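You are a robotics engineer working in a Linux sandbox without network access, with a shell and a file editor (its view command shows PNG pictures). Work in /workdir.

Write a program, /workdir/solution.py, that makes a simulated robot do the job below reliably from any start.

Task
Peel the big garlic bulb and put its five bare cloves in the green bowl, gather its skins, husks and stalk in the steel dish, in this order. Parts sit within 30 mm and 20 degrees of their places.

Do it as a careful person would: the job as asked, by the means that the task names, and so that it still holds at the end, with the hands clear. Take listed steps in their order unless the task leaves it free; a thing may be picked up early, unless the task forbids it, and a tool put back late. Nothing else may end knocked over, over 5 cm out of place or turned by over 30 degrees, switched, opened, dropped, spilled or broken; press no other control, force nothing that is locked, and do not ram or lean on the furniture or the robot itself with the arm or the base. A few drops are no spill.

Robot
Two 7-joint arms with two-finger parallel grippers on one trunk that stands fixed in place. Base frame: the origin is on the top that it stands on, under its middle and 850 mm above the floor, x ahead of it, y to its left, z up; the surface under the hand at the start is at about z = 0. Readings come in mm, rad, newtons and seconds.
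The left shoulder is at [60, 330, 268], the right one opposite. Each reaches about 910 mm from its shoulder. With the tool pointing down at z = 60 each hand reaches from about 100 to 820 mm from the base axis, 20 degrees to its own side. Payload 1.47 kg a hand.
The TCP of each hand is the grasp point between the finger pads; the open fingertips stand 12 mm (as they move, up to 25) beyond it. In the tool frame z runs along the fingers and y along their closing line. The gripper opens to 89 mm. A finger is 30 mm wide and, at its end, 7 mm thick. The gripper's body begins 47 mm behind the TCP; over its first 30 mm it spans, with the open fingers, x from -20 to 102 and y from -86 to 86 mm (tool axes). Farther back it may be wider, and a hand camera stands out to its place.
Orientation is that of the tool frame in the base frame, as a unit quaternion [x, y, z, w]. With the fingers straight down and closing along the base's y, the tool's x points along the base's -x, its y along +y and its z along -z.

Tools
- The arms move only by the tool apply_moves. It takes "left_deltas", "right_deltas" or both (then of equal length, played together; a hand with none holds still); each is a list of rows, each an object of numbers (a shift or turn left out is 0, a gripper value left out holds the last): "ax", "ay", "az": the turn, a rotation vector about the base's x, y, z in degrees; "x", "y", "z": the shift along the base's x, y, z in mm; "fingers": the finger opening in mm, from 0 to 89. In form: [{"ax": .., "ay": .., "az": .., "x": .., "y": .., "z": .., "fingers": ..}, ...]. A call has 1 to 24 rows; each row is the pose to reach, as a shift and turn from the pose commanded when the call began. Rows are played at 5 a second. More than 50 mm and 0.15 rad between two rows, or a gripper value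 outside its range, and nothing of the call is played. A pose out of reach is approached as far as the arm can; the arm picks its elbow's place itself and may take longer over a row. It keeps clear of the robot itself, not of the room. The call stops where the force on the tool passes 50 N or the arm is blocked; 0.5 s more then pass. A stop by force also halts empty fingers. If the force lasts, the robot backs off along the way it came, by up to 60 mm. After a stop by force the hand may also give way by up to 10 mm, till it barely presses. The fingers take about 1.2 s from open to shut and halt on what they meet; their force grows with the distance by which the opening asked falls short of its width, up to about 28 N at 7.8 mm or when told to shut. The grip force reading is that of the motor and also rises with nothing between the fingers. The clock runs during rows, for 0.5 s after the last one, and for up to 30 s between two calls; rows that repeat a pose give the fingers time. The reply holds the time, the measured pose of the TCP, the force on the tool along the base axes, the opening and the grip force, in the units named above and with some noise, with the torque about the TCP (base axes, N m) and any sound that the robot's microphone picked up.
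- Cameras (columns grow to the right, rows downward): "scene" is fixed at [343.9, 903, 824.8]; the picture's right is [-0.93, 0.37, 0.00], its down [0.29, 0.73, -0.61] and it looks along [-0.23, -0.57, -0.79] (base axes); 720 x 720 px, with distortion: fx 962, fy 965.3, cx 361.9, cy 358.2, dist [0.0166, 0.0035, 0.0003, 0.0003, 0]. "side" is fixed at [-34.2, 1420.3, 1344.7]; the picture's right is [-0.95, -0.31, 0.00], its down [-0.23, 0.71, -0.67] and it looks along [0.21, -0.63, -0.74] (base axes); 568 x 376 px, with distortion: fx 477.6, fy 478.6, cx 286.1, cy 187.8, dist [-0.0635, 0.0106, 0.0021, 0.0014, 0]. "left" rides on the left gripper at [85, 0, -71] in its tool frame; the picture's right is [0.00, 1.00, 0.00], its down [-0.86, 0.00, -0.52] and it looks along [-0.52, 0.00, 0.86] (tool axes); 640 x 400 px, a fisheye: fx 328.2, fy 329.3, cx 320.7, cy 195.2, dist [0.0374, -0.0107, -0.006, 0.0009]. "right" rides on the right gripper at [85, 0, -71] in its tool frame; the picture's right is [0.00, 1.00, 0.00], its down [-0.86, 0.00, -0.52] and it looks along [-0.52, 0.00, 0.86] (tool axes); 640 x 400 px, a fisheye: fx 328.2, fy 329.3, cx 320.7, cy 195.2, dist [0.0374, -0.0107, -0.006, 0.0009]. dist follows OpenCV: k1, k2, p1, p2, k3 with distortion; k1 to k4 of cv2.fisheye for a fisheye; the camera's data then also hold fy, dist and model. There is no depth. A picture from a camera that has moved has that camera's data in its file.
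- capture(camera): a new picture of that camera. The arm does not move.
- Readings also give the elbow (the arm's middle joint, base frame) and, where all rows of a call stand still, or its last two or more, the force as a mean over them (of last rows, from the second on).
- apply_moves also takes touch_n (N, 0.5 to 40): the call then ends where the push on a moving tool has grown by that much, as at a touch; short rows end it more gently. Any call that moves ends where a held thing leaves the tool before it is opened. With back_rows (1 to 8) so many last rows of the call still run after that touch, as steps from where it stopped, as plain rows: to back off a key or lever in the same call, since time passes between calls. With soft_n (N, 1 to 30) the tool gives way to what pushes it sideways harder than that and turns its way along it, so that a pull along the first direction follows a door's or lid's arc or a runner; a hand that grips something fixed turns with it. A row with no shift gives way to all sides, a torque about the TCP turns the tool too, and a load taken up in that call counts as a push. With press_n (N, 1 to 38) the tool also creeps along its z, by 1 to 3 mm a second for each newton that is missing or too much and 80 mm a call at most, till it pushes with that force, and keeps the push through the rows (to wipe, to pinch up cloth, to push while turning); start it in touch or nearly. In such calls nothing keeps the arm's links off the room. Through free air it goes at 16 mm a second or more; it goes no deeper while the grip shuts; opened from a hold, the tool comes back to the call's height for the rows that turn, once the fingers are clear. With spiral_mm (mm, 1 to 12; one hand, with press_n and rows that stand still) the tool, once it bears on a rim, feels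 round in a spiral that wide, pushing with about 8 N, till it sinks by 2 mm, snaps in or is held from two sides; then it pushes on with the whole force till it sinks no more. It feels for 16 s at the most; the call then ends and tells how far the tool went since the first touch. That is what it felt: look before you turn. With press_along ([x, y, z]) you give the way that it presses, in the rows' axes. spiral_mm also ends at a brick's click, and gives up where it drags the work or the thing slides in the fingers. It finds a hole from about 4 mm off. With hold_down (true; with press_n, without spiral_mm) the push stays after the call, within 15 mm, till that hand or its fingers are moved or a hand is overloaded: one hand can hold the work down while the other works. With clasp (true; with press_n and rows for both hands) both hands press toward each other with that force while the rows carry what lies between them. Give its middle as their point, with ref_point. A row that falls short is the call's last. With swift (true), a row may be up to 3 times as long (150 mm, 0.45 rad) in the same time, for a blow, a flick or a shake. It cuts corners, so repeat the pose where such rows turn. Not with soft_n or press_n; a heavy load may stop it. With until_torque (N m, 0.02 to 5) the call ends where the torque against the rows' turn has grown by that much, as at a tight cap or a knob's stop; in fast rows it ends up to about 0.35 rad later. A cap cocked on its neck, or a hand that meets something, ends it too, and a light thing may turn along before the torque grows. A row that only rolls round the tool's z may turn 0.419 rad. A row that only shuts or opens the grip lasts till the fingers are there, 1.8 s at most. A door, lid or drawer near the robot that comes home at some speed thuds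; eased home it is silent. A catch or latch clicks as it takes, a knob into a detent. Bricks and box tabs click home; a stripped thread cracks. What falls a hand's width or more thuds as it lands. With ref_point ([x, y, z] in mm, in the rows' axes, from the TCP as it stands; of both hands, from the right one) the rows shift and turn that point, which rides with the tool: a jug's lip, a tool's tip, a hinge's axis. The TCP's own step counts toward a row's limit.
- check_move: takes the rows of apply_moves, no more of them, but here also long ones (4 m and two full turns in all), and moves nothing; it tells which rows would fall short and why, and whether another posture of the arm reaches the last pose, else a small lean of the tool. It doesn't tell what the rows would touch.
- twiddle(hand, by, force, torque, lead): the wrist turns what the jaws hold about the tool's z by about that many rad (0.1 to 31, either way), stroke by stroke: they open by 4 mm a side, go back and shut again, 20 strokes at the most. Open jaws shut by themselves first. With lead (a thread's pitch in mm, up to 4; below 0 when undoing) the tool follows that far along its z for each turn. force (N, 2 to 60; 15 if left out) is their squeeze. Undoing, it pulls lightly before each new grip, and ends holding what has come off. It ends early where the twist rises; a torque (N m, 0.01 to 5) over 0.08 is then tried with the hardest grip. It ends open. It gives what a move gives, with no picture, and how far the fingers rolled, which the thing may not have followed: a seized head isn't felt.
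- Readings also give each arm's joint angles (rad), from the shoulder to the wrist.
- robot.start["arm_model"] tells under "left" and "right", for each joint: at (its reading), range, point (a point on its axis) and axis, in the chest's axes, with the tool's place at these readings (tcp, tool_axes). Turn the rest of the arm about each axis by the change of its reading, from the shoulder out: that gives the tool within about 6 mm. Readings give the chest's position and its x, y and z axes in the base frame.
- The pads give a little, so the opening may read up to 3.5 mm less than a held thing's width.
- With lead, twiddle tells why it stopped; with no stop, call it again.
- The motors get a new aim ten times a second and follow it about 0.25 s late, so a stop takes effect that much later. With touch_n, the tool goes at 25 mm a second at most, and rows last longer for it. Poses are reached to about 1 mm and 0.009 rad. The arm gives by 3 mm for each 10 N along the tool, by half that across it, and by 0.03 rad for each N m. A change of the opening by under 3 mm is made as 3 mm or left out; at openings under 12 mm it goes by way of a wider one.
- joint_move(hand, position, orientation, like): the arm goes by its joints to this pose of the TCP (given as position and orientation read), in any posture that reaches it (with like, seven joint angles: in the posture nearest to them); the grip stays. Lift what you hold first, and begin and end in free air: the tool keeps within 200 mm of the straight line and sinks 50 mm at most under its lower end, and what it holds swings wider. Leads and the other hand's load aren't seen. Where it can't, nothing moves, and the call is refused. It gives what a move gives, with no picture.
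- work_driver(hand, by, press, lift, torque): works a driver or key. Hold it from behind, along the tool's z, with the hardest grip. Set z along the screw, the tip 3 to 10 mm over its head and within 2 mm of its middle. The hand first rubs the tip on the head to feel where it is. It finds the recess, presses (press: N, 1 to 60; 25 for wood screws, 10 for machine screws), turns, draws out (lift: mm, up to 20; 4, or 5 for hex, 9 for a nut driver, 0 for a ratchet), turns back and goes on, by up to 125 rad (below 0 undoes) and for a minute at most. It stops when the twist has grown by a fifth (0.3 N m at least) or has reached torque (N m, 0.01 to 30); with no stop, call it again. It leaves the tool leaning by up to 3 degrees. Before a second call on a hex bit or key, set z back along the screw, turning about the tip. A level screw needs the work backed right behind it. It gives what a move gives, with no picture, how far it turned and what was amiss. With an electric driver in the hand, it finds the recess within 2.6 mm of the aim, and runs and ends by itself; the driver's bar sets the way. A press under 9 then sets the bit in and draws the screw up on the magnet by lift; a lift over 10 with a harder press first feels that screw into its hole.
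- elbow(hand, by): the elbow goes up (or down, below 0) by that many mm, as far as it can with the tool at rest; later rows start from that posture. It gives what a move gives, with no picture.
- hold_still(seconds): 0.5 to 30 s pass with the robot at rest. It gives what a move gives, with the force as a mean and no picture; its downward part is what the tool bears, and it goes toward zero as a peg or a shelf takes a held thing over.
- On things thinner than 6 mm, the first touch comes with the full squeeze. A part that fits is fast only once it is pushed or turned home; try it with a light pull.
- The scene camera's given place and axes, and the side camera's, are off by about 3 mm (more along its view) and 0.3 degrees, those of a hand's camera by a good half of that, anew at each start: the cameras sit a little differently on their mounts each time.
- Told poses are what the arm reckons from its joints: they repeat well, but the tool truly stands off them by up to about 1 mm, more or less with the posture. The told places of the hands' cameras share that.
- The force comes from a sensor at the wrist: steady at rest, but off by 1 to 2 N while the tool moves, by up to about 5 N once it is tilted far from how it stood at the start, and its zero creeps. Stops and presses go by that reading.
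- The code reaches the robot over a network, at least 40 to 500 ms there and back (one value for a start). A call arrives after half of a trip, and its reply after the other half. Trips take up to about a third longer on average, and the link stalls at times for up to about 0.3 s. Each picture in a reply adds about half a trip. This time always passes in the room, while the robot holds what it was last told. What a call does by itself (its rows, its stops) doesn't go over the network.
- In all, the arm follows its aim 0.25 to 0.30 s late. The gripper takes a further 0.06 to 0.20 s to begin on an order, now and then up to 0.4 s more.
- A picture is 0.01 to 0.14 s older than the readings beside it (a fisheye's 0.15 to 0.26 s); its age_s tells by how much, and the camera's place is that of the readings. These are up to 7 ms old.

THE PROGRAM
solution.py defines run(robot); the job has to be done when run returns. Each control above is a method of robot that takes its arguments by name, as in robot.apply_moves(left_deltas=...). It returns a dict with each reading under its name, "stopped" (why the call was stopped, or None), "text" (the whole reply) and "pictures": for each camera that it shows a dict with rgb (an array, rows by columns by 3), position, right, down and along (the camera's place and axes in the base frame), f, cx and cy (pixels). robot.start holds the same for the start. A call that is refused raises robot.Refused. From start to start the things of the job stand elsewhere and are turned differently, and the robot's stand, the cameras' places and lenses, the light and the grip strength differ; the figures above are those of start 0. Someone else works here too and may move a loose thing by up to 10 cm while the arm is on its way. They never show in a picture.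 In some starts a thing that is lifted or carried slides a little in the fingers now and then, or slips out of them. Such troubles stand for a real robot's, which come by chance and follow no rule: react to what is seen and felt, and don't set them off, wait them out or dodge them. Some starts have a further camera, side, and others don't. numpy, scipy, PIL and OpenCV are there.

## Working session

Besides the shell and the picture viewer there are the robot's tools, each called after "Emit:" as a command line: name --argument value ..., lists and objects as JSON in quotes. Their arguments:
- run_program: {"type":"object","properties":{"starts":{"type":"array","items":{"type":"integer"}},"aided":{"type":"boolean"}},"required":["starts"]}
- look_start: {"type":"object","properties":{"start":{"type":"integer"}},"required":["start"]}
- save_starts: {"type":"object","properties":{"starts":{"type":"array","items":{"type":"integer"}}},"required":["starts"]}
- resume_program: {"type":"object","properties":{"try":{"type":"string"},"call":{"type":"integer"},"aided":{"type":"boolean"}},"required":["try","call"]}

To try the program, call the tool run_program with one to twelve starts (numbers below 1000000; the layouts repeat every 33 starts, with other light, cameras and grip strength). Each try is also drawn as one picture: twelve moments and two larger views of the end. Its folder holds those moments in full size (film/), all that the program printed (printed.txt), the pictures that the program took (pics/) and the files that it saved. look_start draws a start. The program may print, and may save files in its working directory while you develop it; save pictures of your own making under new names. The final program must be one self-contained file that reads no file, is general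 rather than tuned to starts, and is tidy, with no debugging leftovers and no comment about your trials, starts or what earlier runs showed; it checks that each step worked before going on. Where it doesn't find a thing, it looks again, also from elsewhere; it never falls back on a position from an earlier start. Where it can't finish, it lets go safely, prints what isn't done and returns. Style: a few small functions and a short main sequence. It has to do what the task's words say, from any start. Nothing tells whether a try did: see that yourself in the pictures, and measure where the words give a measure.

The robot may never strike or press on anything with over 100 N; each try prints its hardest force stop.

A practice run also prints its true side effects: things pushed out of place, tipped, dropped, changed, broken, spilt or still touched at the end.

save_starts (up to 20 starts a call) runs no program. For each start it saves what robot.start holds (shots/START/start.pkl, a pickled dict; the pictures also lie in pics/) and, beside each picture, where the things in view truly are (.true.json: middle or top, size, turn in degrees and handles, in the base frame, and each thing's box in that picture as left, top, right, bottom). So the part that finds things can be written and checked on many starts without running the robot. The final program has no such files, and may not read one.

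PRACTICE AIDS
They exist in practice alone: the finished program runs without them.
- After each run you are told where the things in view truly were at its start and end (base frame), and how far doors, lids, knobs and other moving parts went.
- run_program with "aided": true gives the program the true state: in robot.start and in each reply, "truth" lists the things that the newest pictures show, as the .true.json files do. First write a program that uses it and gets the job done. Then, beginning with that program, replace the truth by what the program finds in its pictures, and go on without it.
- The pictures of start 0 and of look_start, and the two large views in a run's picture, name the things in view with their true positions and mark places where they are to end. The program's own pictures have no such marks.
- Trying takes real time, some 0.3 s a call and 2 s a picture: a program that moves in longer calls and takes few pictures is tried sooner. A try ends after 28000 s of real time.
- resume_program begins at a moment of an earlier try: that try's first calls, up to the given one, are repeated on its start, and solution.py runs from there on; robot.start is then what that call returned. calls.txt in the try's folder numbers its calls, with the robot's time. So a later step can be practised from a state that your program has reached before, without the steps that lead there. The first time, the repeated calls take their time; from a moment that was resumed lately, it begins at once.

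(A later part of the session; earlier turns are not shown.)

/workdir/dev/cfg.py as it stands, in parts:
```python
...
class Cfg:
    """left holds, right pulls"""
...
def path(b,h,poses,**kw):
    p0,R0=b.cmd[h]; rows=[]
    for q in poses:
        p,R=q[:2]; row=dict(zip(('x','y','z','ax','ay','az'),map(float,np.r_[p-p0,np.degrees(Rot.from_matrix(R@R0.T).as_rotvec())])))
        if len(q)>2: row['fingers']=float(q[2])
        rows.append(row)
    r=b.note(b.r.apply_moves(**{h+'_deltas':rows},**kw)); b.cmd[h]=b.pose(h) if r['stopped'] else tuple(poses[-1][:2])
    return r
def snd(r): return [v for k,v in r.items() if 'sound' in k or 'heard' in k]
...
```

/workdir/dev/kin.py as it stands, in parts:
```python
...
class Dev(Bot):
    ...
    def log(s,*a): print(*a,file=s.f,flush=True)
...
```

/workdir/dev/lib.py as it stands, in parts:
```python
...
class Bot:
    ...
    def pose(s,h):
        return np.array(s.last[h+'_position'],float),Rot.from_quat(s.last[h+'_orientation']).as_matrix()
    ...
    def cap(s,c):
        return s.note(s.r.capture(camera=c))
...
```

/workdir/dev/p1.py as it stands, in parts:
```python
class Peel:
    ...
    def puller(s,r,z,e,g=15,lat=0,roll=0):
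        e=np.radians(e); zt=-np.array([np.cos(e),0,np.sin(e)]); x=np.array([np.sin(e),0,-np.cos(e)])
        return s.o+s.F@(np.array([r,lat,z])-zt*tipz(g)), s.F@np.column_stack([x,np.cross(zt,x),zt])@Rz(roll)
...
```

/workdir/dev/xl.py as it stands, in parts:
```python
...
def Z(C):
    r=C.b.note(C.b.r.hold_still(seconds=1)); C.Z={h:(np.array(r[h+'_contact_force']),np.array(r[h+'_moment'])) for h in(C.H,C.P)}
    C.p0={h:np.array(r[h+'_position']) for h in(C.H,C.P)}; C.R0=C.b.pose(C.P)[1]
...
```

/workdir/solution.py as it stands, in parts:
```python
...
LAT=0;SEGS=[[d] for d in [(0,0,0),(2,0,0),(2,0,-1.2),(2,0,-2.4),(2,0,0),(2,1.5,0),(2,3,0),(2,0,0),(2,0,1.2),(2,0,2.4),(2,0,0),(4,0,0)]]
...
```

```bash
cd /workdir; ls dev runs | head -120; cat mk.sh lg.sh; cat dev/lib.py dev/kin.py dev/cfg.py dev/xl.py dev/e22.py; tail -5 solution.py
```

```text
dev:
cfg.py
e1.py
e10.py
e11.py
e12.py
e13.py
e14.py
e15.py
e16.py
e17.py
e18.py
e19.py
e2.py
e20.py
e21.py
e22.py
e3.py
e4.py
e5.py
e6.py
e7.py
e8.py
e9.py
kin.py
lib.py
ls_starts.py
mont.py
p1.py
t1.py
t2.py
t3.py
t4.py
tab.py
xl.py

runs:
004_start9
005_start9
006_start9
007_start24
008_start9
009_start9
010_start9
011_start9
012_start9
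013_start9
014_start9
015_start9
016_start9
017_start9
018_start9
019_start9
020_start9
021_start9
022_start9
023_start9
024_start9
025_start9
026_start9
027_start9
028_start9
029_start9
030_start9
031_start9
032_start9
033_start9
034_start9
035_start9
036_start9
037_start9
038_start9
039_start9
040_start9
041_start9
042_start9
043_start9
044_start9
045_start9
046_start9
047_start9
048_start9
049_start9
050_start9
051_start9
#!/bin/bash
(cat dev/lib.py dev/kin.py dev/cfg.py dev/xl.py; echo "$1"; cat dev/$2) > solution.py
#!/bin/bash
D=$(ls -d runs/* | tail -${1:-1} | head -1); echo $D; cat $D/log.txt
import numpy as np, cv2, json, time, os
from scipy.spatial.transform import Rotation as Rot

def unit(v):
    v=np.asarray(v,float); return v/np.linalg.norm(v)
def frame(z,y):
    z=unit(z); y=np.asarray(y,float); y=unit(y-z*(y@z)); return np.column_stack([np.cross(y,z),y,z])
def hdir(deg): return np.array([np.cos(np.radians(deg)),np.sin(np.radians(deg)),0.])
UP=np.array([0,0,1.])
def pose_dir(az,tilt,roll=0):
    """tool z points towards azimuth az, tilt deg from straight down; roll 0 = camera on the upper/outer side"""
    z=hdir(az)*np.sin(np.radians(tilt))-UP*np.cos(np.radians(tilt))
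    x=hdir(az)*np.cos(np.radians(tilt))+UP*np.sin(np.radians(tilt))
    R=np.column_stack([x,np.cross(z,x),z])
    return R@Rot.from_euler('z',roll,degrees=True).as_matrix()
class Bot:
    def __init__(s,robot):
        s.r=robot; s.last=robot.start; s.cmd={}; s.truth={}
        s.note(robot.start)
        for h in('left','right'): s.cmd[h]=s.pose(h)
    def note(s,r):
        if 'left_position' in r: s.last=r
        if 'truth' in r: s.rawtruth=r['truth']
        return r
    def pose(s,h):
        return np.array(s.last[h+'_position'],float),Rot.from_quat(s.last[h+'_orientation']).as_matrix()
    def brief(s,tag,h):
        r=s.last
        print(tag,h,'t',r['clock'],'p',r[h+'_position'],'F',r[h+'_contact_force'],'M',r[h+'_moment'],'gap',r[h+'_finger_gap'],'gf',r[h+'_finger_force'],'q',r[h+'_joint angles'],'stop',r['stopped'],flush=True)
    def move(s,h,p=None,R=None,g=None,step=45,rstep=0.14,hold=0,**kw):
        p0,R0=s.cmd[h]
        p=p0 if p is None else np.asarray(p,float); R=R0 if R is None else R
        while True:
            p0,R0=s.cmd[h]
            d=p-p0; w=Rot.from_matrix(R@R0.T).as_rotvec()
            n=max(1,int(np.ceil(max(np.linalg.norm(d)/step,np.linalg.norm(w)/rstep))))
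            m=min(n,24-hold); rows=[]
            for i in range(1,m+1):
                a=i/n; row=dict(zip(('x','y','z','ax','ay','az'),map(float,np.r_[d*a,np.degrees(w)*a])))
                if g is not None: row['fingers']=float(g)
                rows.append(row)
            rows+=[rows[-1]]*hold
            r=s.note(s.r.apply_moves(**{h+'_deltas':rows},**kw))
            s.cmd[h]=s.pose(h) if r['stopped'] else (p0+d*m/n,Rot.from_rotvec(w*m/n).as_matrix()@R0)
            if m==n or r['stopped']: return r
    def grip(s,h,g,n=1):
        return s.note(s.r.apply_moves(**{h+'_deltas':[{'fingers':float(g)}]*n}))
    def jmove(s,h,p,R,like=None):
        kw={} if like is None else {'like':[float(x) for x in like]}
        r=s.note(s.r.joint_move(hand=h,position=[float(x) for x in p],orientation=[float(x) for x in Rot.from_matrix(R).as_quat()],**kw))
        s.cmd[h]=s.pose(h); return r
    def cap(s,c):
        return s.note(s.r.capture(camera=c))
    def show_truth(s,key='garlic'):
        t=s.rawtruth
        t=t['things'] if isinstance(t,dict) and 'things' in t else t
        for x in t:
            if key in x['name']: print('   ',{k:v for k,v in x.items() if k!='box'})
def tipz(g):
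    return 12+np.sqrt(55**2-(35.465-(89-g)/2)**2)-42.04
def st(b,keys=('garlic',)):
    out=[]
    for x in b.rawtruth:
        if any(k in x['name'] for k in keys): out.append('%s %s y%d t%d'%(x['name'].split()[-1],[int(v) for v in x['centre']],x['yaw'],x['tilt']))
    print('    '+' | '.join(out))
def rotm(a,t):
    K=np.array([[0,-a[2],a[1]],[a[2],0,-a[0]],[-a[1],a[0],0]])
    return np.eye(3)+np.sin(t)*K+(1-np.cos(t))*K@K
class Kin:
    def __init__(s,start,hand):
        m=start['arm_model'][hand]; c=np.array(start['chest position'],float)
        s.hand=hand; s.q0=np.array(m['at']); s.lim=np.array(m['range']); s.pt=np.array(m['point'])+c
        s.ax=np.array([unit(a) for a in m['axis']]); s.tcp=np.array(m['tcp'])+c; s.R0=Rot.from_matrix(np.array(m['tool_axes']).T).as_matrix()
    def fk(s,q):
        R=np.eye(3);t=np.zeros(3);P=[];A=[];F=[]
        for i in range(7):
            P.append(R@s.pt[i]+t);A.append(R@s.ax[i])
            Ri=rotm(s.ax[i],q[i]-s.q0[i]); t=t+R@(s.pt[i]-Ri@s.pt[i]); R=R@Ri; F.append((R,t))
        s.frames=F
        return R@s.tcp+t,R@s.R0,np.array(P),np.array(A)
    def ik(s,p,R,q,it=60,j3=0.0,w3=1.0):
        q=np.array(q,float)
        for _ in range(it):
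            p1,R1,P,A=s.fk(q)
            e=np.r_[(p-p1)/300,Rot.from_matrix(R@R1.T).as_rotvec()]
            J=np.vstack([np.cross(A,p1-P).T/300,A.T])
            Ji=J.T@np.linalg.inv(J@J.T+1e-4*np.eye(6))
            g=np.zeros(7); g[2]=w3*(j3-q[2])
            m=0.35; g+=3*(np.maximum(s.lim[:,0]+m-q,0)-np.maximum(q-s.lim[:,1]+m,0))
            dq=Ji@e+0.5*(np.eye(7)-Ji@J)@g
            dq*=min(1,0.4/np.abs(dq).max()); q=np.clip(q+dq,s.lim[:,0],s.lim[:,1])
            if np.abs(dq).max()<2e-4:break
        p1,R1,P,A=s.fk(q)
        return q,np.linalg.norm(p-p1)+300*Rot.from_matrix(R@R1.T).magnitude()
    def natural(s,p,R,j3=0.0):
        d=p-s.pt[0]; sg=s.ax[0][2]; best=None
        for q7 in(0,2,-2):
            q,e=s.ik(p,R,[sg*np.arctan2(d[1],d[0]),-0.1,0,2.2,0,1.1,q7],j3=j3)
            c=e*10+np.abs(q[[2,4]]).sum()
            if best is None or c<best[0]:best=(c,q,e)
        return best[1],best[2]
class Dev(Bot):
    def __init__(s,robot,start=None):
        super().__init__(robot)
        import pickle
        st0=robot.start if 'arm_model' in robot.start else pickle.load(open('/workdir/shots/9/start.pkl','rb'))
        s.K={h:Kin(st0,h) for h in('left','right')}
        s.f=open('log.txt','w')
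    def go(s,h,p,R,j3=0.0):
        q,e=s.K[h].natural(np.asarray(p,float),R,j3)
        s.log('go',h,np.round(q,2),round(e,1))
        r=s.jmove(h,p,R,q); return r
    def note(s,r):
        z=[v for k,v in r.items() if 'sound' in k or 'heard' in k]
        if z and hasattr(s,'f'): s.log('   ~',r.get('clock'),z[0])
        return super().note(r)
    def log(s,*a): print(*a,file=s.f,flush=True)
    def brief(s,tag,h,q=False):
        r=s.last
        s.log(tag,h[0],'t',r['clock'],'p',r[h+'_position'],'e',np.round(s.pose(h)[0]-s.cmd[h][0],1).tolist(),'F',r[h+'_contact_force'],'M',r[h+'_moment'],'gap',r[h+'_finger_gap'],'gf',r[h+'_finger_force'],r[h+'_joint angles'] if q else '',r['stopped'] or '', [v for k,v in r.items() if 'sound' in k or 'heard' in k] or '')
    def st(s,keys=('garlic',)):
        out=[]
        for x in s.rawtruth:
            if any(k in x['name'] for k in keys) and 'board' not in x['name']: out.append('%s %d,%d,%d y%d t%d'%(x['name'].split()[-1][:2],*x['centre'],x['yaw'],x['tilt']))
        s.log('    '+' | '.join(out))
def pulltest(b,h,d,n,step=1.5,keys=('garlic',),rot=None,go_on=False):
    o='left' if h=='right' else 'right'
    P,R=b.cmd[h]; F0={k:np.array(b.last[k+'_contact_force']) for k in(h,o)}; M0={k:np.array(b.last[k+'_moment']) for k in(h,o)}
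    for i in range(n):
        if rot is None: r=b.move(h,P+unit(d)*step*(i+1),R,step=step,hold=2)
        else:
            Q=Rot.from_rotvec(unit(rot[1])*np.radians(step*(i+1))).as_matrix(); r=b.move(h,rot[0]+Q@(P-rot[0]),Q@R,step=5,hold=2)
        s=''
        for k in(h,o): s+=' %s F%s M%s g%s'%(k[0],np.round(r[k+'_contact_force']-F0[k],1).tolist(),np.round(r[k+'_moment']-M0[k],2).tolist(),r[k+'_finger_gap'])
        snd=[v for k,v in r.items() if 'sound' in k or 'heard' in k]
        b.log(round(step*(i+1),1),s,snd,r['stopped'] or '')
        if go_on: b.cap(h); b.st(keys)
        elif snd or r['stopped']: break
    b.cap(h); b.st(keys)
def ptest(b,h,path,a,F0=None):
    """path: list of (p,R); logs force in radial/tangential/up axes"""
    o='left' if h=='right' else 'right'
    B=np.array([hdir(a),hdir(a+90),UP])
    for p,R in path:
        r=b.move(h,p,R,step=5,hold=2)
        s=''
        for k in(h,o): s+=' %s F%s M%s'%(k[0],np.round(B@(r[k+'_contact_force']-np.array(F0[k][0])),1).tolist(),np.round(B@(r[k+'_moment']-np.array(F0[k][1])),2).tolist())
        snd=[v for k,v in r.items() if 'sound' in k or 'heard' in k]
        b.log(s,r[h+'_finger_gap'],snd or '',r['stopped'] or '')
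        if snd or r['stopped']: break
F9={'right':([0.75,0.85,-1.4],[-0.01,0.13,0.06]),'left':([-0.2,0.3,0.2],[-0.02,-0.02,0.01])}
def Rz(d): return Rot.from_euler('z',d,degrees=True).as_matrix()
class Cfg:
    """left holds, right pulls"""
    def __init__(s,b,W=(360,0,45),tilt=30,c=270,tip=79):
        s.b=b; t=np.radians(tilt); s.n=np.array([0,np.sin(t),np.cos(t)]); s.u=np.array([0,-np.cos(t),np.sin(t)]); s.v=np.cross(s.n,s.u)
        s.o=np.array(W,float)-s.n*26; s.c=c; s.tip=tip; s.Rg=pose_dir(c,0)
        s.F=np.column_stack([s.u,s.v,s.n])
    def holder(s,th): return s.o+s.n*(s.tip+24.6), s.F@Rz(-th)@s.Rg
    def puller(s,r,z,e=30,g=15,lat=0):
        e=np.radians(e); zt=-(s.u*np.cos(e)+s.n*np.sin(e)); x=s.u*np.sin(e)-s.n*np.cos(e)
        return s.o+s.u*r+s.n*z+s.v*lat-zt*tipz(g), np.column_stack([x,np.cross(zt,x),zt])
    def index(s,th):
        b=s.b; p,R=s.holder(th); p0,R0=b.cmd['left']; q=b.last['left_joint angles']
        d=(Rot.from_matrix(R0.T@R).as_rotvec())[2]
        sg=b.K['left'].fk(q)[3][6]@R[:,2]
        if abs(q[6]+sg*d)>3.0: d-=np.sign(d)*2*np.pi
        n=max(1,int(np.ceil(abs(d)/0.3)))
        rows=[dict(zip(('x','y','z','ax','ay','az'),map(float,np.r_[(p-p0)*i/n,np.degrees(R0[:,2]*d*i/n)]))) for i in range(1,n+1)]
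        b.note(b.r.apply_moves(left_deltas=rows)); b.cmd['left']=(p,Rot.from_rotvec(R0[:,2]*d).as_matrix()@R0)
        b.move('left',p,R,hold=1); b.brief('index %d'%th,'left',1)
    def zero(s):
        r=s.b.note(s.b.r.hold_still(seconds=0.6)); s.F0={k:(r[k+'_contact_force'],r[k+'_moment']) for k in('left','right')}
    def pull(s,path,stop=True):
        b=s.b;B=s.F.T
        for p,R in path:
            r=b.move('right',p,R,step=5,hold=2); t=''
            for k in('right','left'): t+=' %s F%s M%s'%(k[0],np.round(B@(r[k+'_contact_force']-np.array(s.F0[k][0])),1).tolist(),np.round(B@(r[k+'_moment']-np.array(s.F0[k][1])),2).tolist())
            snd=[v for k,v in r.items() if 'sound' in k or 'heard' in k]
            b.log(t,r['right_finger_gap'],snd or '',r['stopped'] or '')
            if stop and(snd or r['stopped']): break
    def st(s):
        out=[]
        for x in s.b.rawtruth:
            if 'garlic' in x['name'] and 'board' not in x['name']:
                d=s.F.T@(np.array(x['centre'])-s.o); out.append('%s r%.0f a%.0f z%.0f t%d'%(x['name'].split()[-1][:2],np.hypot(*d[:2]),np.degrees(np.arctan2(d[1],d[0])),d[2],x['tilt']))
        s.b.log('    '+' | '.join(out))
def path(b,h,poses,**kw):
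    p0,R0=b.cmd[h]; rows=[]
    for q in poses:
        p,R=q[:2]; row=dict(zip(('x','y','z','ax','ay','az'),map(float,np.r_[p-p0,np.degrees(Rot.from_matrix(R@R0.T).as_rotvec())])))
        if len(q)>2: row['fingers']=float(q[2])
        rows.append(row)
    r=b.note(b.r.apply_moves(**{h+'_deltas':rows},**kw)); b.cmd[h]=b.pose(h) if r['stopped'] else tuple(poses[-1][:2])
    return r
def snd(r): return [v for k,v in r.items() if 'sound' in k or 'heard' in k]
def lg(C,tag=''):
    b=C.b; r=b.last; B=C.F.T
    t=str(tag)
    for k in('right','left'):
        t+=' %s e%s F%s M%s'%(k[0],np.round(B@(r[k+'_position']-b.cmd[k][0]),1).tolist(),np.round(B@(r[k+'_contact_force']-np.array(C.F0[k][0])),1).tolist(),np.round(B@(r[k+'_moment']-np.array(C.F0[k][1])),2).tolist())
    b.log(t.replace(', ',' '),r['right_finger_gap'],snd(r) or '',r['stopped'] or '')
    return snd(r)
def swing(C,pose,deg,piv,shift=(0,0,0),axis=None):
    """rotate pose about -v (bottom outward) through bulb point piv=(r,z), then shift in (u,v,n)"""
    p,R=pose; c=C.o+C.u*piv[0]+C.n*piv[1]
    Q=Rot.from_rotvec((-C.v if axis is None else C.F@unit(axis))*np.radians(deg)).as_matrix()
    return c+Q@(p-c)+C.F@np.array(shift,float),Q@R
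def L(C,tag):
    b=C.b; r=b.last; B=C.F.T; t=str(tag)
    e=B@(np.array(r[C.P+'_position'])-C.p0[C.P]); h=B@(np.array(r[C.H+'_position'])-C.p0[C.H])
    F=(B@(r[C.P+'_contact_force']-C.Z[C.P][0])-B@(r[C.H+'_contact_force']-C.Z[C.H][0]))/2
    M=B@(r[C.P+'_moment']-C.Z[C.P][1])
    f=lambda v,n=1:' '.join('%5.*f'%(n,x) for x in v)
    b.log('%-6s d %s | F %s | M %s'%(t,f(e-h),f(F),f(M,2))); return F
def Z(C):
    r=C.b.note(C.b.r.hold_still(seconds=1)); C.Z={h:(np.array(r[h+'_contact_force']),np.array(r[h+'_moment'])) for h in(C.H,C.P)}
    C.p0={h:np.array(r[h+'_position']) for h in(C.H,C.P)}; C.R0=C.b.pose(C.P)[1]
def near(s,cams=('left',)):
    out={}
    for c in cams:
        s.b.cap(c)
        for x in s.b.rawtruth:
            if 'garlic' in x['name'] and 'board' not in x['name']:
                d=s.F.T@(np.array(x['centre'])-s.o)
                if np.linalg.norm(d)<100: out[tuple(x['centre'])]='%s %.0f,%.0f,%.0f t%d y%d'%(x['name'].split()[-1][:2],*d,x['tilt'],x['yaw'])
    s.b.log('    '+' | '.join(sorted(out.values())))
def strip(C,pose,UPF,DOWN,MAXU):
    b=C.b; d=np.zeros(3)
    def go():
        r=path(b,'right',[(pose[0]+C.F@d,pose[1])]); return L(C,'%4.1f %4.1f'%(d[0],d[2])),str(snd(r))
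    for k in range(8):
        d[2]+=1.1 if k==0 else 0.7; F,s=go()
        if F[2]<-UPF: break
    for k in range(8):
        if F[2]>DOWN-1: break
        d[2]-=np.clip((DOWN-F[2])*0.8,1,4); F,s=go()
    for k in range(14):
        d[0]+=2; d[2]-=np.clip((DOWN-F[2])*0.8,-2,2); F,s=go()
        if np.linalg.norm(F)<1.5 or F[0]<-MAXU: break
    if np.linalg.norm(F)<1.5: d[0]+=15; go()
def run(robot):
    b=Dev(robot); C=Cfg(b); C.H='left'; C.P='right'
    C.Z={'left': (np.array([-0.1,  0.1,  0.1]), np.array([ 0.05, -0.01,  0.  ])), 'right': (np.array([ .8 ,  1.2, -2.0]), np.array([0.1, 0.09, 0.06]))}
    pose=b.cmd['right']=C.puller(11,58,15,lat=LAT)
    C.p0={h:b.pose(h)[0] for h in('left','right')}
    for seg in SEGS:
        r=path(b,'right',[(pose[0]+C.F@np.array(d,float),pose[1]) for d in seg]); L(C,seg[-1])
    near(C,('right',))
    pose=b.cmd['right']=C.puller(11,58,15,lat=LAT)
    C.p0={h:b.pose(h)[0] for h in('left','right')}
    for seg in SEGS:
        r=path(b,'right',[(pose[0]+C.F@np.array(d,float),pose[1]) for d in seg]); L(C,seg[-1])
    near(C,('right',))
```

```bash
cd /workdir; grep -n "LAT=" solution.py; cat dev/p1.py; cat runs/026_start9/log.txt | tail -20; cat runs/047_start9/log.txt
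```

```text
242:LAT=0;SEGS=[[d] for d in [(0,0,0),(2,0,0),(2,0,-1.2),(2,0,-2.4),(2,0,0),(2,1.5,0),(2,3,0),(2,0,0),(2,0,1.2),(2,0,2.4),(2,0,0),(4,0,0)]]
class Peel:
    def __init__(s,b,H,P,W,tilt=45):
        s.b=b; s.H=H; s.P=P; sg=1 if H=='left' else -1; t=np.radians(tilt); s.sg=sg
        n=np.array([0,sg*np.sin(t),np.cos(t)]); u=np.array([0,-sg*np.cos(t),np.sin(t)]); s.F=np.column_stack([u,np.cross(n,u),n]); s.o=np.array(W,float)-n*26
        s.th=0
    def setgrip(s,pb,Rb):
        """bulb pose in holder tool frame"""
        s.pb=np.array(pb,float); s.Rb=Rb; s.pb0=s.pb.copy(); s.Rb0=Rb.copy()
    def holder(s,th):
        R=s.F@Rz(-th)@s.Rb.T; return s.o-R@s.pb,R
    def puller(s,r,z,e,g=15,lat=0,roll=0):
        e=np.radians(e); zt=-np.array([np.cos(e),0,np.sin(e)]); x=np.array([np.sin(e),0,-np.cos(e)])
        return s.o+s.F@(np.array([r,lat,z])-zt*tipz(g)), s.F@np.column_stack([x,np.cross(zt,x),zt])@Rz(roll)
    def index(s,th):
        b=s.b;H=s.H; s.th=th; p,R=s.holder(th); p0,R0=b.cmd[H]; q=b.last[H+'_joint angles']
        d=(Rot.from_matrix(R0.T@R).as_rotvec())[2]
        sg=b.K[H].fk(q)[3][6]@R[:,2]
        if abs(q[6]+sg*d)>np.pi: d-=np.sign(d)*2*np.pi
        n=int(np.ceil(abs(d)/0.35))
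        if n>1:
            rows=[dict(zip(('ax','ay','az'),map(float,np.degrees(R0[:,2]*d*i/n)))) for i in range(1,n+1)]
            b.note(b.r.apply_moves(**{H+'_deltas':rows})); b.cmd[H]=(p0,Rot.from_rotvec(R0[:,2]*d).as_matrix()@R0)
        b.move(H,p,R,hold=1)
    def truth(s):
        s.b.cap(s.P); out={}
        for x in s.b.rawtruth:
            if 'garlic' in x['name'] and 'board' not in x['name']: out.setdefault(x['name'].split()[-1],[]).append(np.array(x['centre'],float))
        return out
    def update(s):
        T=s.truth(); p,R=s.b.pose(s.H)
        if 'stalk' not in T: return T
        c=R.T@(T['stalk'][0]-p); piv=np.array([0,0,16.]); c0=s.pb0+s.Rb0@[0,0,52]
        a=np.arctan2(c[0]-c0[0],c0[2]-piv[2]); Q=Rot.from_euler('y',a).as_matrix()
        s.pb=piv+Q@(s.pb0-piv); s.Rb=Q@s.Rb0; s.piv=np.degrees(a)
        return T
    def state(s,T):
        out=''
        for k in('skin','husk','clove'):
            L=[]
            for c in T.get(k,[]):
                d=s.F.T@(c-s.o); L.append('%d'%((np.degrees(np.arctan2(d[1],d[0]))+s.th)%360) if np.hypot(*d[:2])<26 and 15<d[2]<45 else ('H' if np.linalg.norm(c-s.b.pose(s.P)[0])<75 and c[2]>25 else 'T'))
            out+=' %s:%s'%(k,','.join(L))
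        return out
    def force(s):
        return s.F.T@(np.array(s.b.last[s.P+'_contact_force'])-s.F0)
    def step(s,pose,d):
        r=path(s.b,s.P,[(pose[0]+s.F@np.array(d,float),pose[1])]*2); return r
    def shell(s,th,r,z,e,g,spot,err=(0,0,0)):
        b=s.b;P=s.P
        s.index(th); b.move(P,*s.puller(r+40,z+40*np.tan(np.radians(e)),e),g=g,step=25)
        T=s.update(); s.index(th); b.log('== shell',th,'piv %.1f'%s.piv,s.state(T))
        pose=s.puller(r+err[0],z+err[2],e,lat=err[1]); b.move(P,*pose,step=8,hold=2); s.F0=np.array(b.last[P+'_contact_force'])
        r_=b.grip(P,0); gap=r_[P+'_finger_gap']; popped='pop' in str(snd(r_)); t='gap %.1f F%s'%(gap,np.round(s.force(),1))
        if gap<3: b.log(t,'EMPTY'); b.grip(P,g); b.move(P,*s.puller(r+40,z+40*np.tan(np.radians(e)),e),step=15); return
        k=0; free=False
        for attempt in range(4):
            while not popped and k<len(NUDGE):
                popped='pop' in str(snd(s.step(pose,NUDGE[k]))); t+=' n%d%s'%(k,np.round(s.force(),1)); k+=1
            for d in(1.8,3.2,5):
                s.step(pose,(d,0,-0.15*d)); f=s.force(); t+=' o%s%s'%(d,np.round(f,1))
                if f[0]<-1.0: break
            else: free=True; break
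            popped=False; s.step(pose,(0,0,0))
        b.log(t,free)
        path(b,P,[(pose[0]+s.F@[d,0,-1.5],pose[1]) for d in(8,12,18,26,36,48)])
        b.log('   after',s.state(s.truth()))
        p,R=b.cmd[P]; b.move(P,[spot[0],spot[1],110],R,step=35); b.move(P,[spot[0],spot[1],30],R,step=5,touch_n=1.5)
        b.log('   touch z',b.last[P+'_position'][2]); b.grip(P,g+10); b.move(P,b.cmd[P][0]-R[:,2]*40+UP*40,R,step=25)
NUDGE=[(-.8,0,0),(-1.6,0,0),(-2.4,0,0),(-1,1.2,0),(-1,-1.2,0),(-3.2,0,0)]
def thing(b,name): return [x for x in b.rawtruth if name in x['name']][0]
def setup(robot):
    b=Dev(robot); H,P='left','right'; C=Peel(b,H,P,(370,0,60)); tip=78; c=270
    C.setgrip((0,0,tip+24.6),pose_dir(c,0).T); return b,C
def run(robot):
    b,C=setup(robot); H,P=C.H,C.P
    s=thing(b,'big garlic stalk'); G=np.array(s['centre'][:2]+[0.]); yaw=s['yaw']
    b.go(P,[370,-220,260],pose_dir(90,30,180))
    R=Rz(yaw)@C.Rb.T; p=G+UP*C.pb[2]
    b.go(H,p+UP*80,R); b.move(H,p+UP*40,R,g=30); b.move(H,p,R,step=15,hold=1); b.grip(H,0); b.move(H,p+UP*50,R,step=15)
    p,R=C.holder(0); b.move(H,p+UP*30,R,step=25); b.move(H,p,R,step=15,hold=1); b.brief('work',H,1)
    for th,spot in((0,(490,-170)),(180,(490,-90))): C.shell(th,25.5,49,25,28,spot)
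    for k in range(5): C.shell(18+72*k,11,58,15,14,(300+45*k,-110 if k else -100))
    C.index(18); b.move(P,*C.puller(50,60,15),step=25); b.log(C.state(C.update())); b.brief('end',H,1); b.brief('end',P,1)
2.1
 r F[0.0, -0.1, -0.1] M[0.0, 0.01, 0.0] l F[0.5, -0.1, 0.4] M[0.01, 0.06, 0.0] 8.8  
2.8
 r F[-0.0, -0.2, -0.2] M[0.01, 0.01, 0.01] l F[0.5, -0.2, 0.2] M[0.04, 0.06, 0.0] 8.8  
3.5
 r F[0.2, -0.2, 0.1] M[0.01, -0.02, -0.0] l F[0.7, -0.1, 0.2] M[0.03, 0.09, 0.01] 8.8  
4.2
 r F[0.0, -0.3, 0.0] M[0.02, -0.01, -0.03] l F[0.3, -0.2, -0.1] M[0.03, 0.04, 0.01] 8.8  
5
 r F[0.1, 0.1, 0.1] M[0.01, -0.02, 0.03] l F[0.4, -0.2, 0.2] M[0.02, 0.05, -0.0] 8.8  
6
 r F[0.0, 0.1, -0.1] M[0.0, 0.01, 0.02] l F[0.2, 0.0, 0.2] M[0.0, 0.03, 0.01] 8.8  
7
 r F[-0.2, 0.0, -0.1] M[0.0, 0.01, 0.02] l F[0.4, -0.4, 0.3] M[0.06, 0.05, 0.0] 8.8  
8
 r F[-0.1, 0.1, -0.2] M[0.0, 0.02, 0.02] l F[0.7, -0.2, 0.4] M[0.03, 0.09, 0.01] 8.8  
10
 r F[-0.2, 0.2, 0.0] M[-0.0, -0.02, 0.04] l F[0.4, -0.3, 0.2] M[0.05, 0.05, 0.01] 8.8  
[]
    cl r144 a46 z-67 t85 | cl r14 a4 z27 t30 | cl r17 a70 z26 t30 | cl r18 a-143 z26 t30 | hu r152 a44 z-73 t85 | hu r50 a0 z38 t32 | hu r18 a70 z39 t30 | hu r21 a138 z39 t30 | hu r20 a-143 z39 t30 | sk r144 a43 z-70 t85 | sk r107 a4 z-71 t85 | st r2 a138 z52 t30
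   ~ 118.8 pop
(0, 0, 2) d   0.1   0.4   1.0 | w   0.0  -0.1  -0.1 | F   0.6   0.1  -1.5 | M  0.01 -0.08 -0.05
(0, 0, 0) d   0.3   0.4   0.9 | w  -0.0  -0.1  -0.1 | F   1.0  -0.2   0.2 | M -0.01 -0.04 -0.04
(0, 0, -1.5) d   0.4   0.6   0.6 | w   0.0   0.1  -0.1 | F   0.4  -0.6   2.9 | M -0.01  0.02 -0.03
(0, 0, -3) d   0.1   1.2   0.3 | w   0.1   0.4   0.1 | F   0.3  -0.9   4.9 | M -0.02  0.09 -0.02
(0, 0, -4.5) d  -0.0   1.3   0.1 | w   0.2   0.4   0.0 | F   0.2  -0.8   5.8 | M -0.01  0.14 -0.05
(0, 0, -6) d  -0.4   1.6  -0.1 | w   0.2   0.5  -0.0 | F  -0.1  -1.2   7.5 | M -0.02  0.16 -0.02
(1.5, 0, -6) d  -0.1   1.2  -0.0 | w   0.2   0.5  -0.0 | F  -0.9  -0.9   7.4 | M -0.02  0.17  0.00
(3, 0, -6) d   0.6   1.3  -0.2 | w   0.2   0.6   0.1 | F  -2.2  -0.9   7.4 | M -0.02  0.20  0.00
(4.5, 0, -6) d   1.2   1.1  -0.1 | w   0.3   0.5   0.0 | F  -3.0  -0.2   6.9 | M -0.00  0.19 -0.01
(6, 0, -6) d   1.6   1.1  -0.0 | w   0.4   0.6   0.2 | F  -4.2  -0.5   7.1 | M -0.00  0.16 -0.01
(7.5, 0, -6) d   2.4   1.1  -0.1 | w   0.4   0.6   0.2 | F  -4.8  -0.2   7.0 | M  0.00  0.17 -0.04
(9, 0, -6) d   2.9   1.0   0.0 | w   0.4   0.6   0.2 | F  -5.2  -0.1   6.6 | M  0.01  0.20 -0.03
(11, 0, -6) d   4.0   1.2  -0.3 | w   0.3   0.8   0.1 | F  -6.1  -0.2   6.7 | M -0.00  0.19  0.01
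(13, 0, -6) d  13.4   0.2  -6.9 | w  -0.2   0.2  -0.1 | F  -0.1  -0.6  -0.0 | M  0.03  0.05 -0.07
(16, 0, -6) d  16.4   1.2  -6.2 | w  -0.1   0.3   0.0 | F  -0.1  -0.2   0.1 | M  0.01  0.03 -0.04
(20, 0, -6) d  19.9   1.3  -5.8 | w  -0.1   0.1  -0.1 | F  -0.3  -0.3   0.1 | M  0.01 -0.01 -0.03
    cl 13,1,26 t28 y-180 | cl -16,-11,27 t28 y-180 | hu 32,0,33 t22 y179 | hu 5,16,38 t28 y-180 | hu -17,13,38 t28 y-180 | hu -17,-12,38 t28 y-180 | st -1,1,52 t28 y-180
```

Emit:
resume_program --try "runs/026_start9" --call 84 --aided true

```text
start 9: the program ran to its end; ended at 129 s after 13 calls; force stops 0; side effects: big garlic is still touched; big husk is still touched; picture: runs/052_start9/film.png
truly, at the start (base frame, mm): bowl middle [217.0, -211.0, 34.0], turned -115.0 degrees; steel dish middle [254.0, 211.0, 30.0], turned 60.0 degrees; purple garlic husk middle [239.0, -25.0, 38.0], turned -78.0 degrees; purple garlic husk middle [245.0, -8.0, 38.0], turned -78.0 degrees; purple garlic husk middle [233.0, 6.0, 38.0], turned -78.0 degrees; purple garlic husk middle [212.0, -2.0, 38.0], turned -78.0 degrees; purple garlic husk middle [217.0, -27.0, 38.0], turned -78.0 degrees; big garlic skin middle [232.0, -27.0, 32.0], turned -78.0 degrees; big garlic skin middle [226.0, 4.0, 32.0], turned -78.0 degrees; big garlic stalk middle [229.0, -11.0, 52.0], turned -78.0 degrees; little garlic board middle [229.0, -11.0, 4.0], turned -78.0 degrees
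truly, at the end (base frame, mm): bowl middle [217.0, -211.0, 34.0], turned -115.0 degrees; big garlic clove middle [464.0, -133.0, 14.0], turned -90.0 degrees; big garlic clove middle [361.0, -12.0, 52.0], turned -180.0 degrees; big garlic clove middle [376.0, -4.0, 48.0], turned -180.0 degrees; big garlic clove middle [349.0, 13.0, 38.0], turned -180.0 degrees; steel dish middle [254.0, 211.0, 30.0], turned 60.0 degrees; purple garlic husk middle [465.0, -145.0, 14.0], turned -90.0 degrees; purple garlic husk middle [359.0, -11.0, 64.0], turned -179.0 degrees; purple garlic husk middle [377.0, 1.0, 59.0], turned -180.0 degrees; purple garlic husk middle [374.0, 20.0, 48.0], turned -180.0 degrees; purple garlic husk middle [348.0, 20.0, 48.0], turned -180.0 degrees; big garlic skin middle [458.0, -139.0, 14.0], turned -90.0 degrees; big garlic skin middle [368.0, -141.0, 14.0], turned 90.0 degrees; big garlic stalk middle [361.0, 14.0, 67.0], turned -180.0 degrees; little garlic board middle [229.0, -11.0, 4.0], turned -78.0 degrees
```

```bash
cd /workdir; ./lg.sh; cat runs/026_start9/log.txt | head -30
```

```text
runs/052_start9
(0, 0, 0) d   0.0   0.0   0.0 | F   0.1  -0.2   0.1 | M  0.01  0.01 -0.00
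(2, 0, 0) d   2.1  -0.1  -0.0 | F  -0.2  -0.2   0.1 | M  0.02  0.00 -0.03
(2, 0, -1.2) d   2.3  -0.9  -1.2 | F  -0.1  -0.0   0.2 | M  0.00 -0.02  0.00
(2, 0, -2.4) d   2.4  -0.3  -2.0 | F   0.2  -0.3   0.9 | M  0.01  0.05 -0.00
(2, 0, 0) d   2.0  -0.4  -0.2 | F  -0.1   0.0   0.1 | M  0.01 -0.02  0.01
(2, 1.5, 0) d   2.2   1.7   0.0 | F  -0.1  -0.4   0.0 | M  0.03  0.01 -0.07
(2, 3, 0) d   2.2   3.0  -0.1 | F   0.0  -0.0  -0.0 | M  0.01  0.02  0.02
(2, 0, 0) d   2.2  -0.1   0.2 | F   0.0  -0.1   0.1 | M  0.01  0.03  0.01
(2, 0, 1.2) d   2.1  -0.4   2.0 | F   0.3   0.3   1.1 | M  0.01  0.04  0.00
(2, 0, 2.4) d   2.7  -0.8   1.8 | F   0.0   0.3   0.1 | M  0.01  0.03  0.02
(2, 0, 0) d   2.3   0.0   1.7 | F   0.2  -0.8   2.7 | M -0.01  0.08 -0.00
(4, 0, 0) d   4.0  -0.6  -1.0 | F   0.3  -0.1  -0.0 | M  0.00  0.03  0.02
    cl -15,-11,26 t30 y-180 | cl 14,1,26 t30 y-180 | cl 5,16,27 t30 y-180 | hu -16,-12,39 t30 y-180 | hu -16,14,39 t30 y-180 | hu 19,-1,37 t32 y-179 | hu 6,17,39 t30 y-180 | st -1,1,52 t30 y-180
index 90 l t 110.8 p [360.6, 39.2, 112.5] e [0.6, 0.4, 0.3] F [-0.3, 0.2, -0.4] M [0.0, -0.03, 0.01] gap 10.1 gf 27.5 [1.178, -0.112, -0.504, 2.618, 0.927, 0.447, 1.429]  
at r t 115.1 p [361.1, -11.5, 95.8] e [1.1, -0.3, -0.0] F [0.8, 1.2, -2.0] M [0.1, 0.09, 0.06] gap 13.2 gf 0.1 [0.209, 0.031, 0.422, 2.567, 1.552, 0.599, 0.819]  
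grip r t 117.0 p [361.0, -11.5, 95.7] e [1.0, -0.3, -0.1] F [0.8, 1.3, -2.0] M [0.1, 0.09, 0.07] gap 8.8 gf 27.5   ['pop']
 r F[-0.0, 0.2, 0.1] M[-0.0, -0.01, 0.04] l F[0.5, -0.2, 0.2] M[0.02, 0.07, -0.0] 8.8  
0.7
 r F[0.1, 0.0, -0.2] M[0.01, 0.05, 0.01] l F[0.2, -0.2, -0.0] M[0.04, 0.05, 0.0] 8.8  
1.4
 r F[-0.1, -0.1, -0.1] M[0.01, 0.01, -0.0] l F[0.3, -0.2, 0.2] M[0.03, 0.05, 0.01] 8.8  
2.1
 r F[0.0, -0.1, -0.1] M[0.0, 0.01, 0.0] l F[0.5, -0.1, 0.4] M[0.01, 0.06, 0.0] 8.8  
2.8
 r F[-0.0, -0.2, -0.2] M[0.01, 0.01, 0.01] l F[0.5, -0.2, 0.2] M[0.04, 0.06, 0.0] 8.8  
3.5
 r F[0.2, -0.2, 0.1] M[0.01, -0.02, -0.0] l F[0.7, -0.1, 0.2] M[0.03, 0.09, 0.01] 8.8  
4.2
 r F[0.0, -0.3, 0.0] M[0.02, -0.01, -0.03] l F[0.3, -0.2, -0.1] M[0.03, 0.04, 0.01] 8.8  
5
 r F[0.1, 0.1, 0.1] M[0.01, -0.02, 0.03] l F[0.4, -0.2, 0.2] M[0.02, 0.05, -0.0] 8.8  
6
 r F[0.0, 0.1, -0.1] M[0.0, 0.01, 0.02] l F[0.2, 0.0, 0.2] M[0.0, 0.03, 0.01] 8.8  
7
 r F[-0.2, 0.0, -0.1] M[0.0, 0.01, 0.02] l F[0.4, -0.4, 0.3] M[0.06, 0.05, 0.0] 8.8  
8
 r F[-0.1, 0.1, -0.2] M[0.0, 0.02, 0.02] l F[0.7, -0.2, 0.4] M[0.03, 0.09, 0.01] 8.8  
10
 r F[-0.2, 0.2, 0.0] M[-0.0, -0.02, 0.04] l F[0.4, -0.3, 0.2] M[0.05, 0.05, 0.01] 8.8  
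[]
    cl r144 a46 z-67 t85 | cl r14 a4 z27 t30 | cl r17 a70 z26 t30 | cl r18 a-143 z26 t30 | hu r152 a44 z-73 t85 | hu r50 a0 z38 t32 | hu r18 a70 z39 t30 | hu r21 a138 z39 t30 | hu r20 a-143 z39 t30 | sk r144 a43 z-70 t85 | sk r107 a4 z-71 t85 | st r2 a138 z52 t30
```

```bash
cd /workdir; cat > dev/e23.py <<'EOF'
class X:
    def __init__(s,robot):
        b=s.b=Dev(robot); C=s.C=Cfg(b); C.H='left'; C.P='right'
        s.Z={'left':np.array([-0.1,0.1,0.1]),'right':np.array([.8,1.2,-2.0])}
        s.pose=b.cmd['right']=C.puller(11,58,15,lat=LAT); s.d=np.zeros(3); s.t=''
    def F(s):
        r=s.b.last; return s.C.F.T@((r['right_contact_force']-s.Z['right'])-(r['left_contact_force']-s.Z['left']))/2
    def go(s,*ds,show=True,**kw):
        r=path(s.b,'right',[(s.pose[0]+s.C.F@np.array(d,float),s.pose[1]) for d in ds],**kw); s.d=np.array(ds[-1],float); F=s.F(); z=snd(r)
        if show or z: s.t+=' (%s)%s%s'%(','.join('%.3g'%round(x,1) for x in s.d),'[%.1f %.1f %.1f]'%tuple(F),z[0].upper() if z else '')
        return F,(z[0] if z else '')
    def out(s,tag): s.b.log(tag,s.t); s.t=''
    def relax(s):
        for k in range(6):
            F=s.F()
            if np.abs(F).max()<0.45: break
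            s.go(s.d+np.clip(F*0.6,-3,3),show=False)
        s.pose=(s.pose[0]+s.C.F@s.d,s.pose[1]); s.t+=' relax %s'%np.round(s.d,1); s.d=np.zeros(3)
    def state(s):
        s.b.cap('right'); o=[]
        for x in s.b.rawtruth:
            if 'garlic' in x['name'] and 'board' not in x['name']:
                d=s.C.F.T@(np.array(x['centre'])-s.C.o)
                if abs(d[1])<7 and 60>d[0]>-5: o.append('%s %.0f,%.0f,%.0f t%d'%(x['name'].split()[-1][:2],*d,x['tilt']))
        s.t+=' {'+' | '.join(o)+'}'
    def reseat(s):
        s.go((3,0,2),(0,0,2),show=False)
        for k in range(10):
            F,z=s.go(s.d+[0,0,-2],show=False)
            if F[2]>11.5 or ('snap' in z and F[2]>5): break
        s.t+=' F%.1f'%F[2]; s.go((0,0,-1.5),show=False); s.relax(); s.state(); s.out('   reseat')
def run(robot):
    x=X(robot)
    for name,segs in TESTS:
        for seg in segs: x.go(*seg)
        x.state(); x.out(name); x.reseat()
EOF
./mk.sh "LAT=1.5;TESTS=[('pre3',[[(3,0,0)],[(3,0,1.5)],[(3,0,2.5)],[(6,0,1)]]),('pre4',[[(4.2,0,0)],[(4.2,0,1.5)],[(4.2,0,2.5)],[(7,0,1)]]),('fastL',[[(0,0,2),(8,0,0)]]),('lat',[[(0,-3,0)],[(0,-3,1.8)],[(5,-3,1)]])]" e23.py
```

```text
(no output)
```

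Emit:
resume_program --try "runs/035_start9" --call 84 --aided true

```text
start 9: the program ran to its end; ended at 179 s after 67 calls; force stops 0; side effects: big garlic is still touched; big husk is still touched; picture: runs/053_start9/film.png
truly, at the start (base frame, mm): bowl middle [217.0, -211.0, 34.0], turned -115.0 degrees; steel dish middle [254.0, 211.0, 30.0], turned 60.0 degrees; purple garlic husk middle [239.0, -25.0, 38.0], turned -78.0 degrees; purple garlic husk middle [245.0, -8.0, 38.0], turned -78.0 degrees; purple garlic husk middle [233.0, 6.0, 38.0], turned -78.0 degrees; purple garlic husk middle [212.0, -2.0, 38.0], turned -78.0 degrees; purple garlic husk middle [217.0, -27.0, 38.0], turned -78.0 degrees; big garlic skin middle [232.0, -27.0, 32.0], turned -78.0 degrees; big garlic skin middle [226.0, 4.0, 32.0], turned -78.0 degrees; big garlic stalk middle [229.0, -11.0, 52.0], turned -78.0 degrees; little garlic board middle [229.0, -11.0, 4.0], turned -78.0 degrees
truly, at the end (base frame, mm): bowl middle [217.0, -211.0, 34.0], turned -115.0 degrees; big garlic clove middle [464.0, -133.0, 14.0], turned -90.0 degrees; big garlic clove middle [355.0, 7.0, 45.0], turned 169.0 degrees; big garlic clove middle [375.0, 15.0, 38.0], turned -179.0 degrees; big garlic clove middle [348.0, 35.0, 36.0], turned -179.0 degrees; steel dish middle [254.0, 211.0, 30.0], turned 60.0 degrees; purple garlic husk middle [465.0, -145.0, 14.0], turned -90.0 degrees; purple garlic husk middle [357.0, 5.0, 57.0], turned 170.0 degrees; purple garlic husk middle [376.0, 16.0, 50.0], turned -179.0 degrees; purple garlic husk middle [373.0, 38.0, 47.0], turned -179.0 degrees; purple garlic husk middle [347.0, 38.0, 47.0], turned -179.0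 degrees; big garlic skin middle [458.0, -139.0, 14.0], turned -90.0 degrees; big garlic skin middle [368.0, -141.0, 14.0], turned 90.0 degrees; big garlic stalk middle [361.0, 25.0, 63.0], turned -179.0 degrees; little garlic board middle [229.0, -11.0, 4.0], turned -78.0 degrees
```

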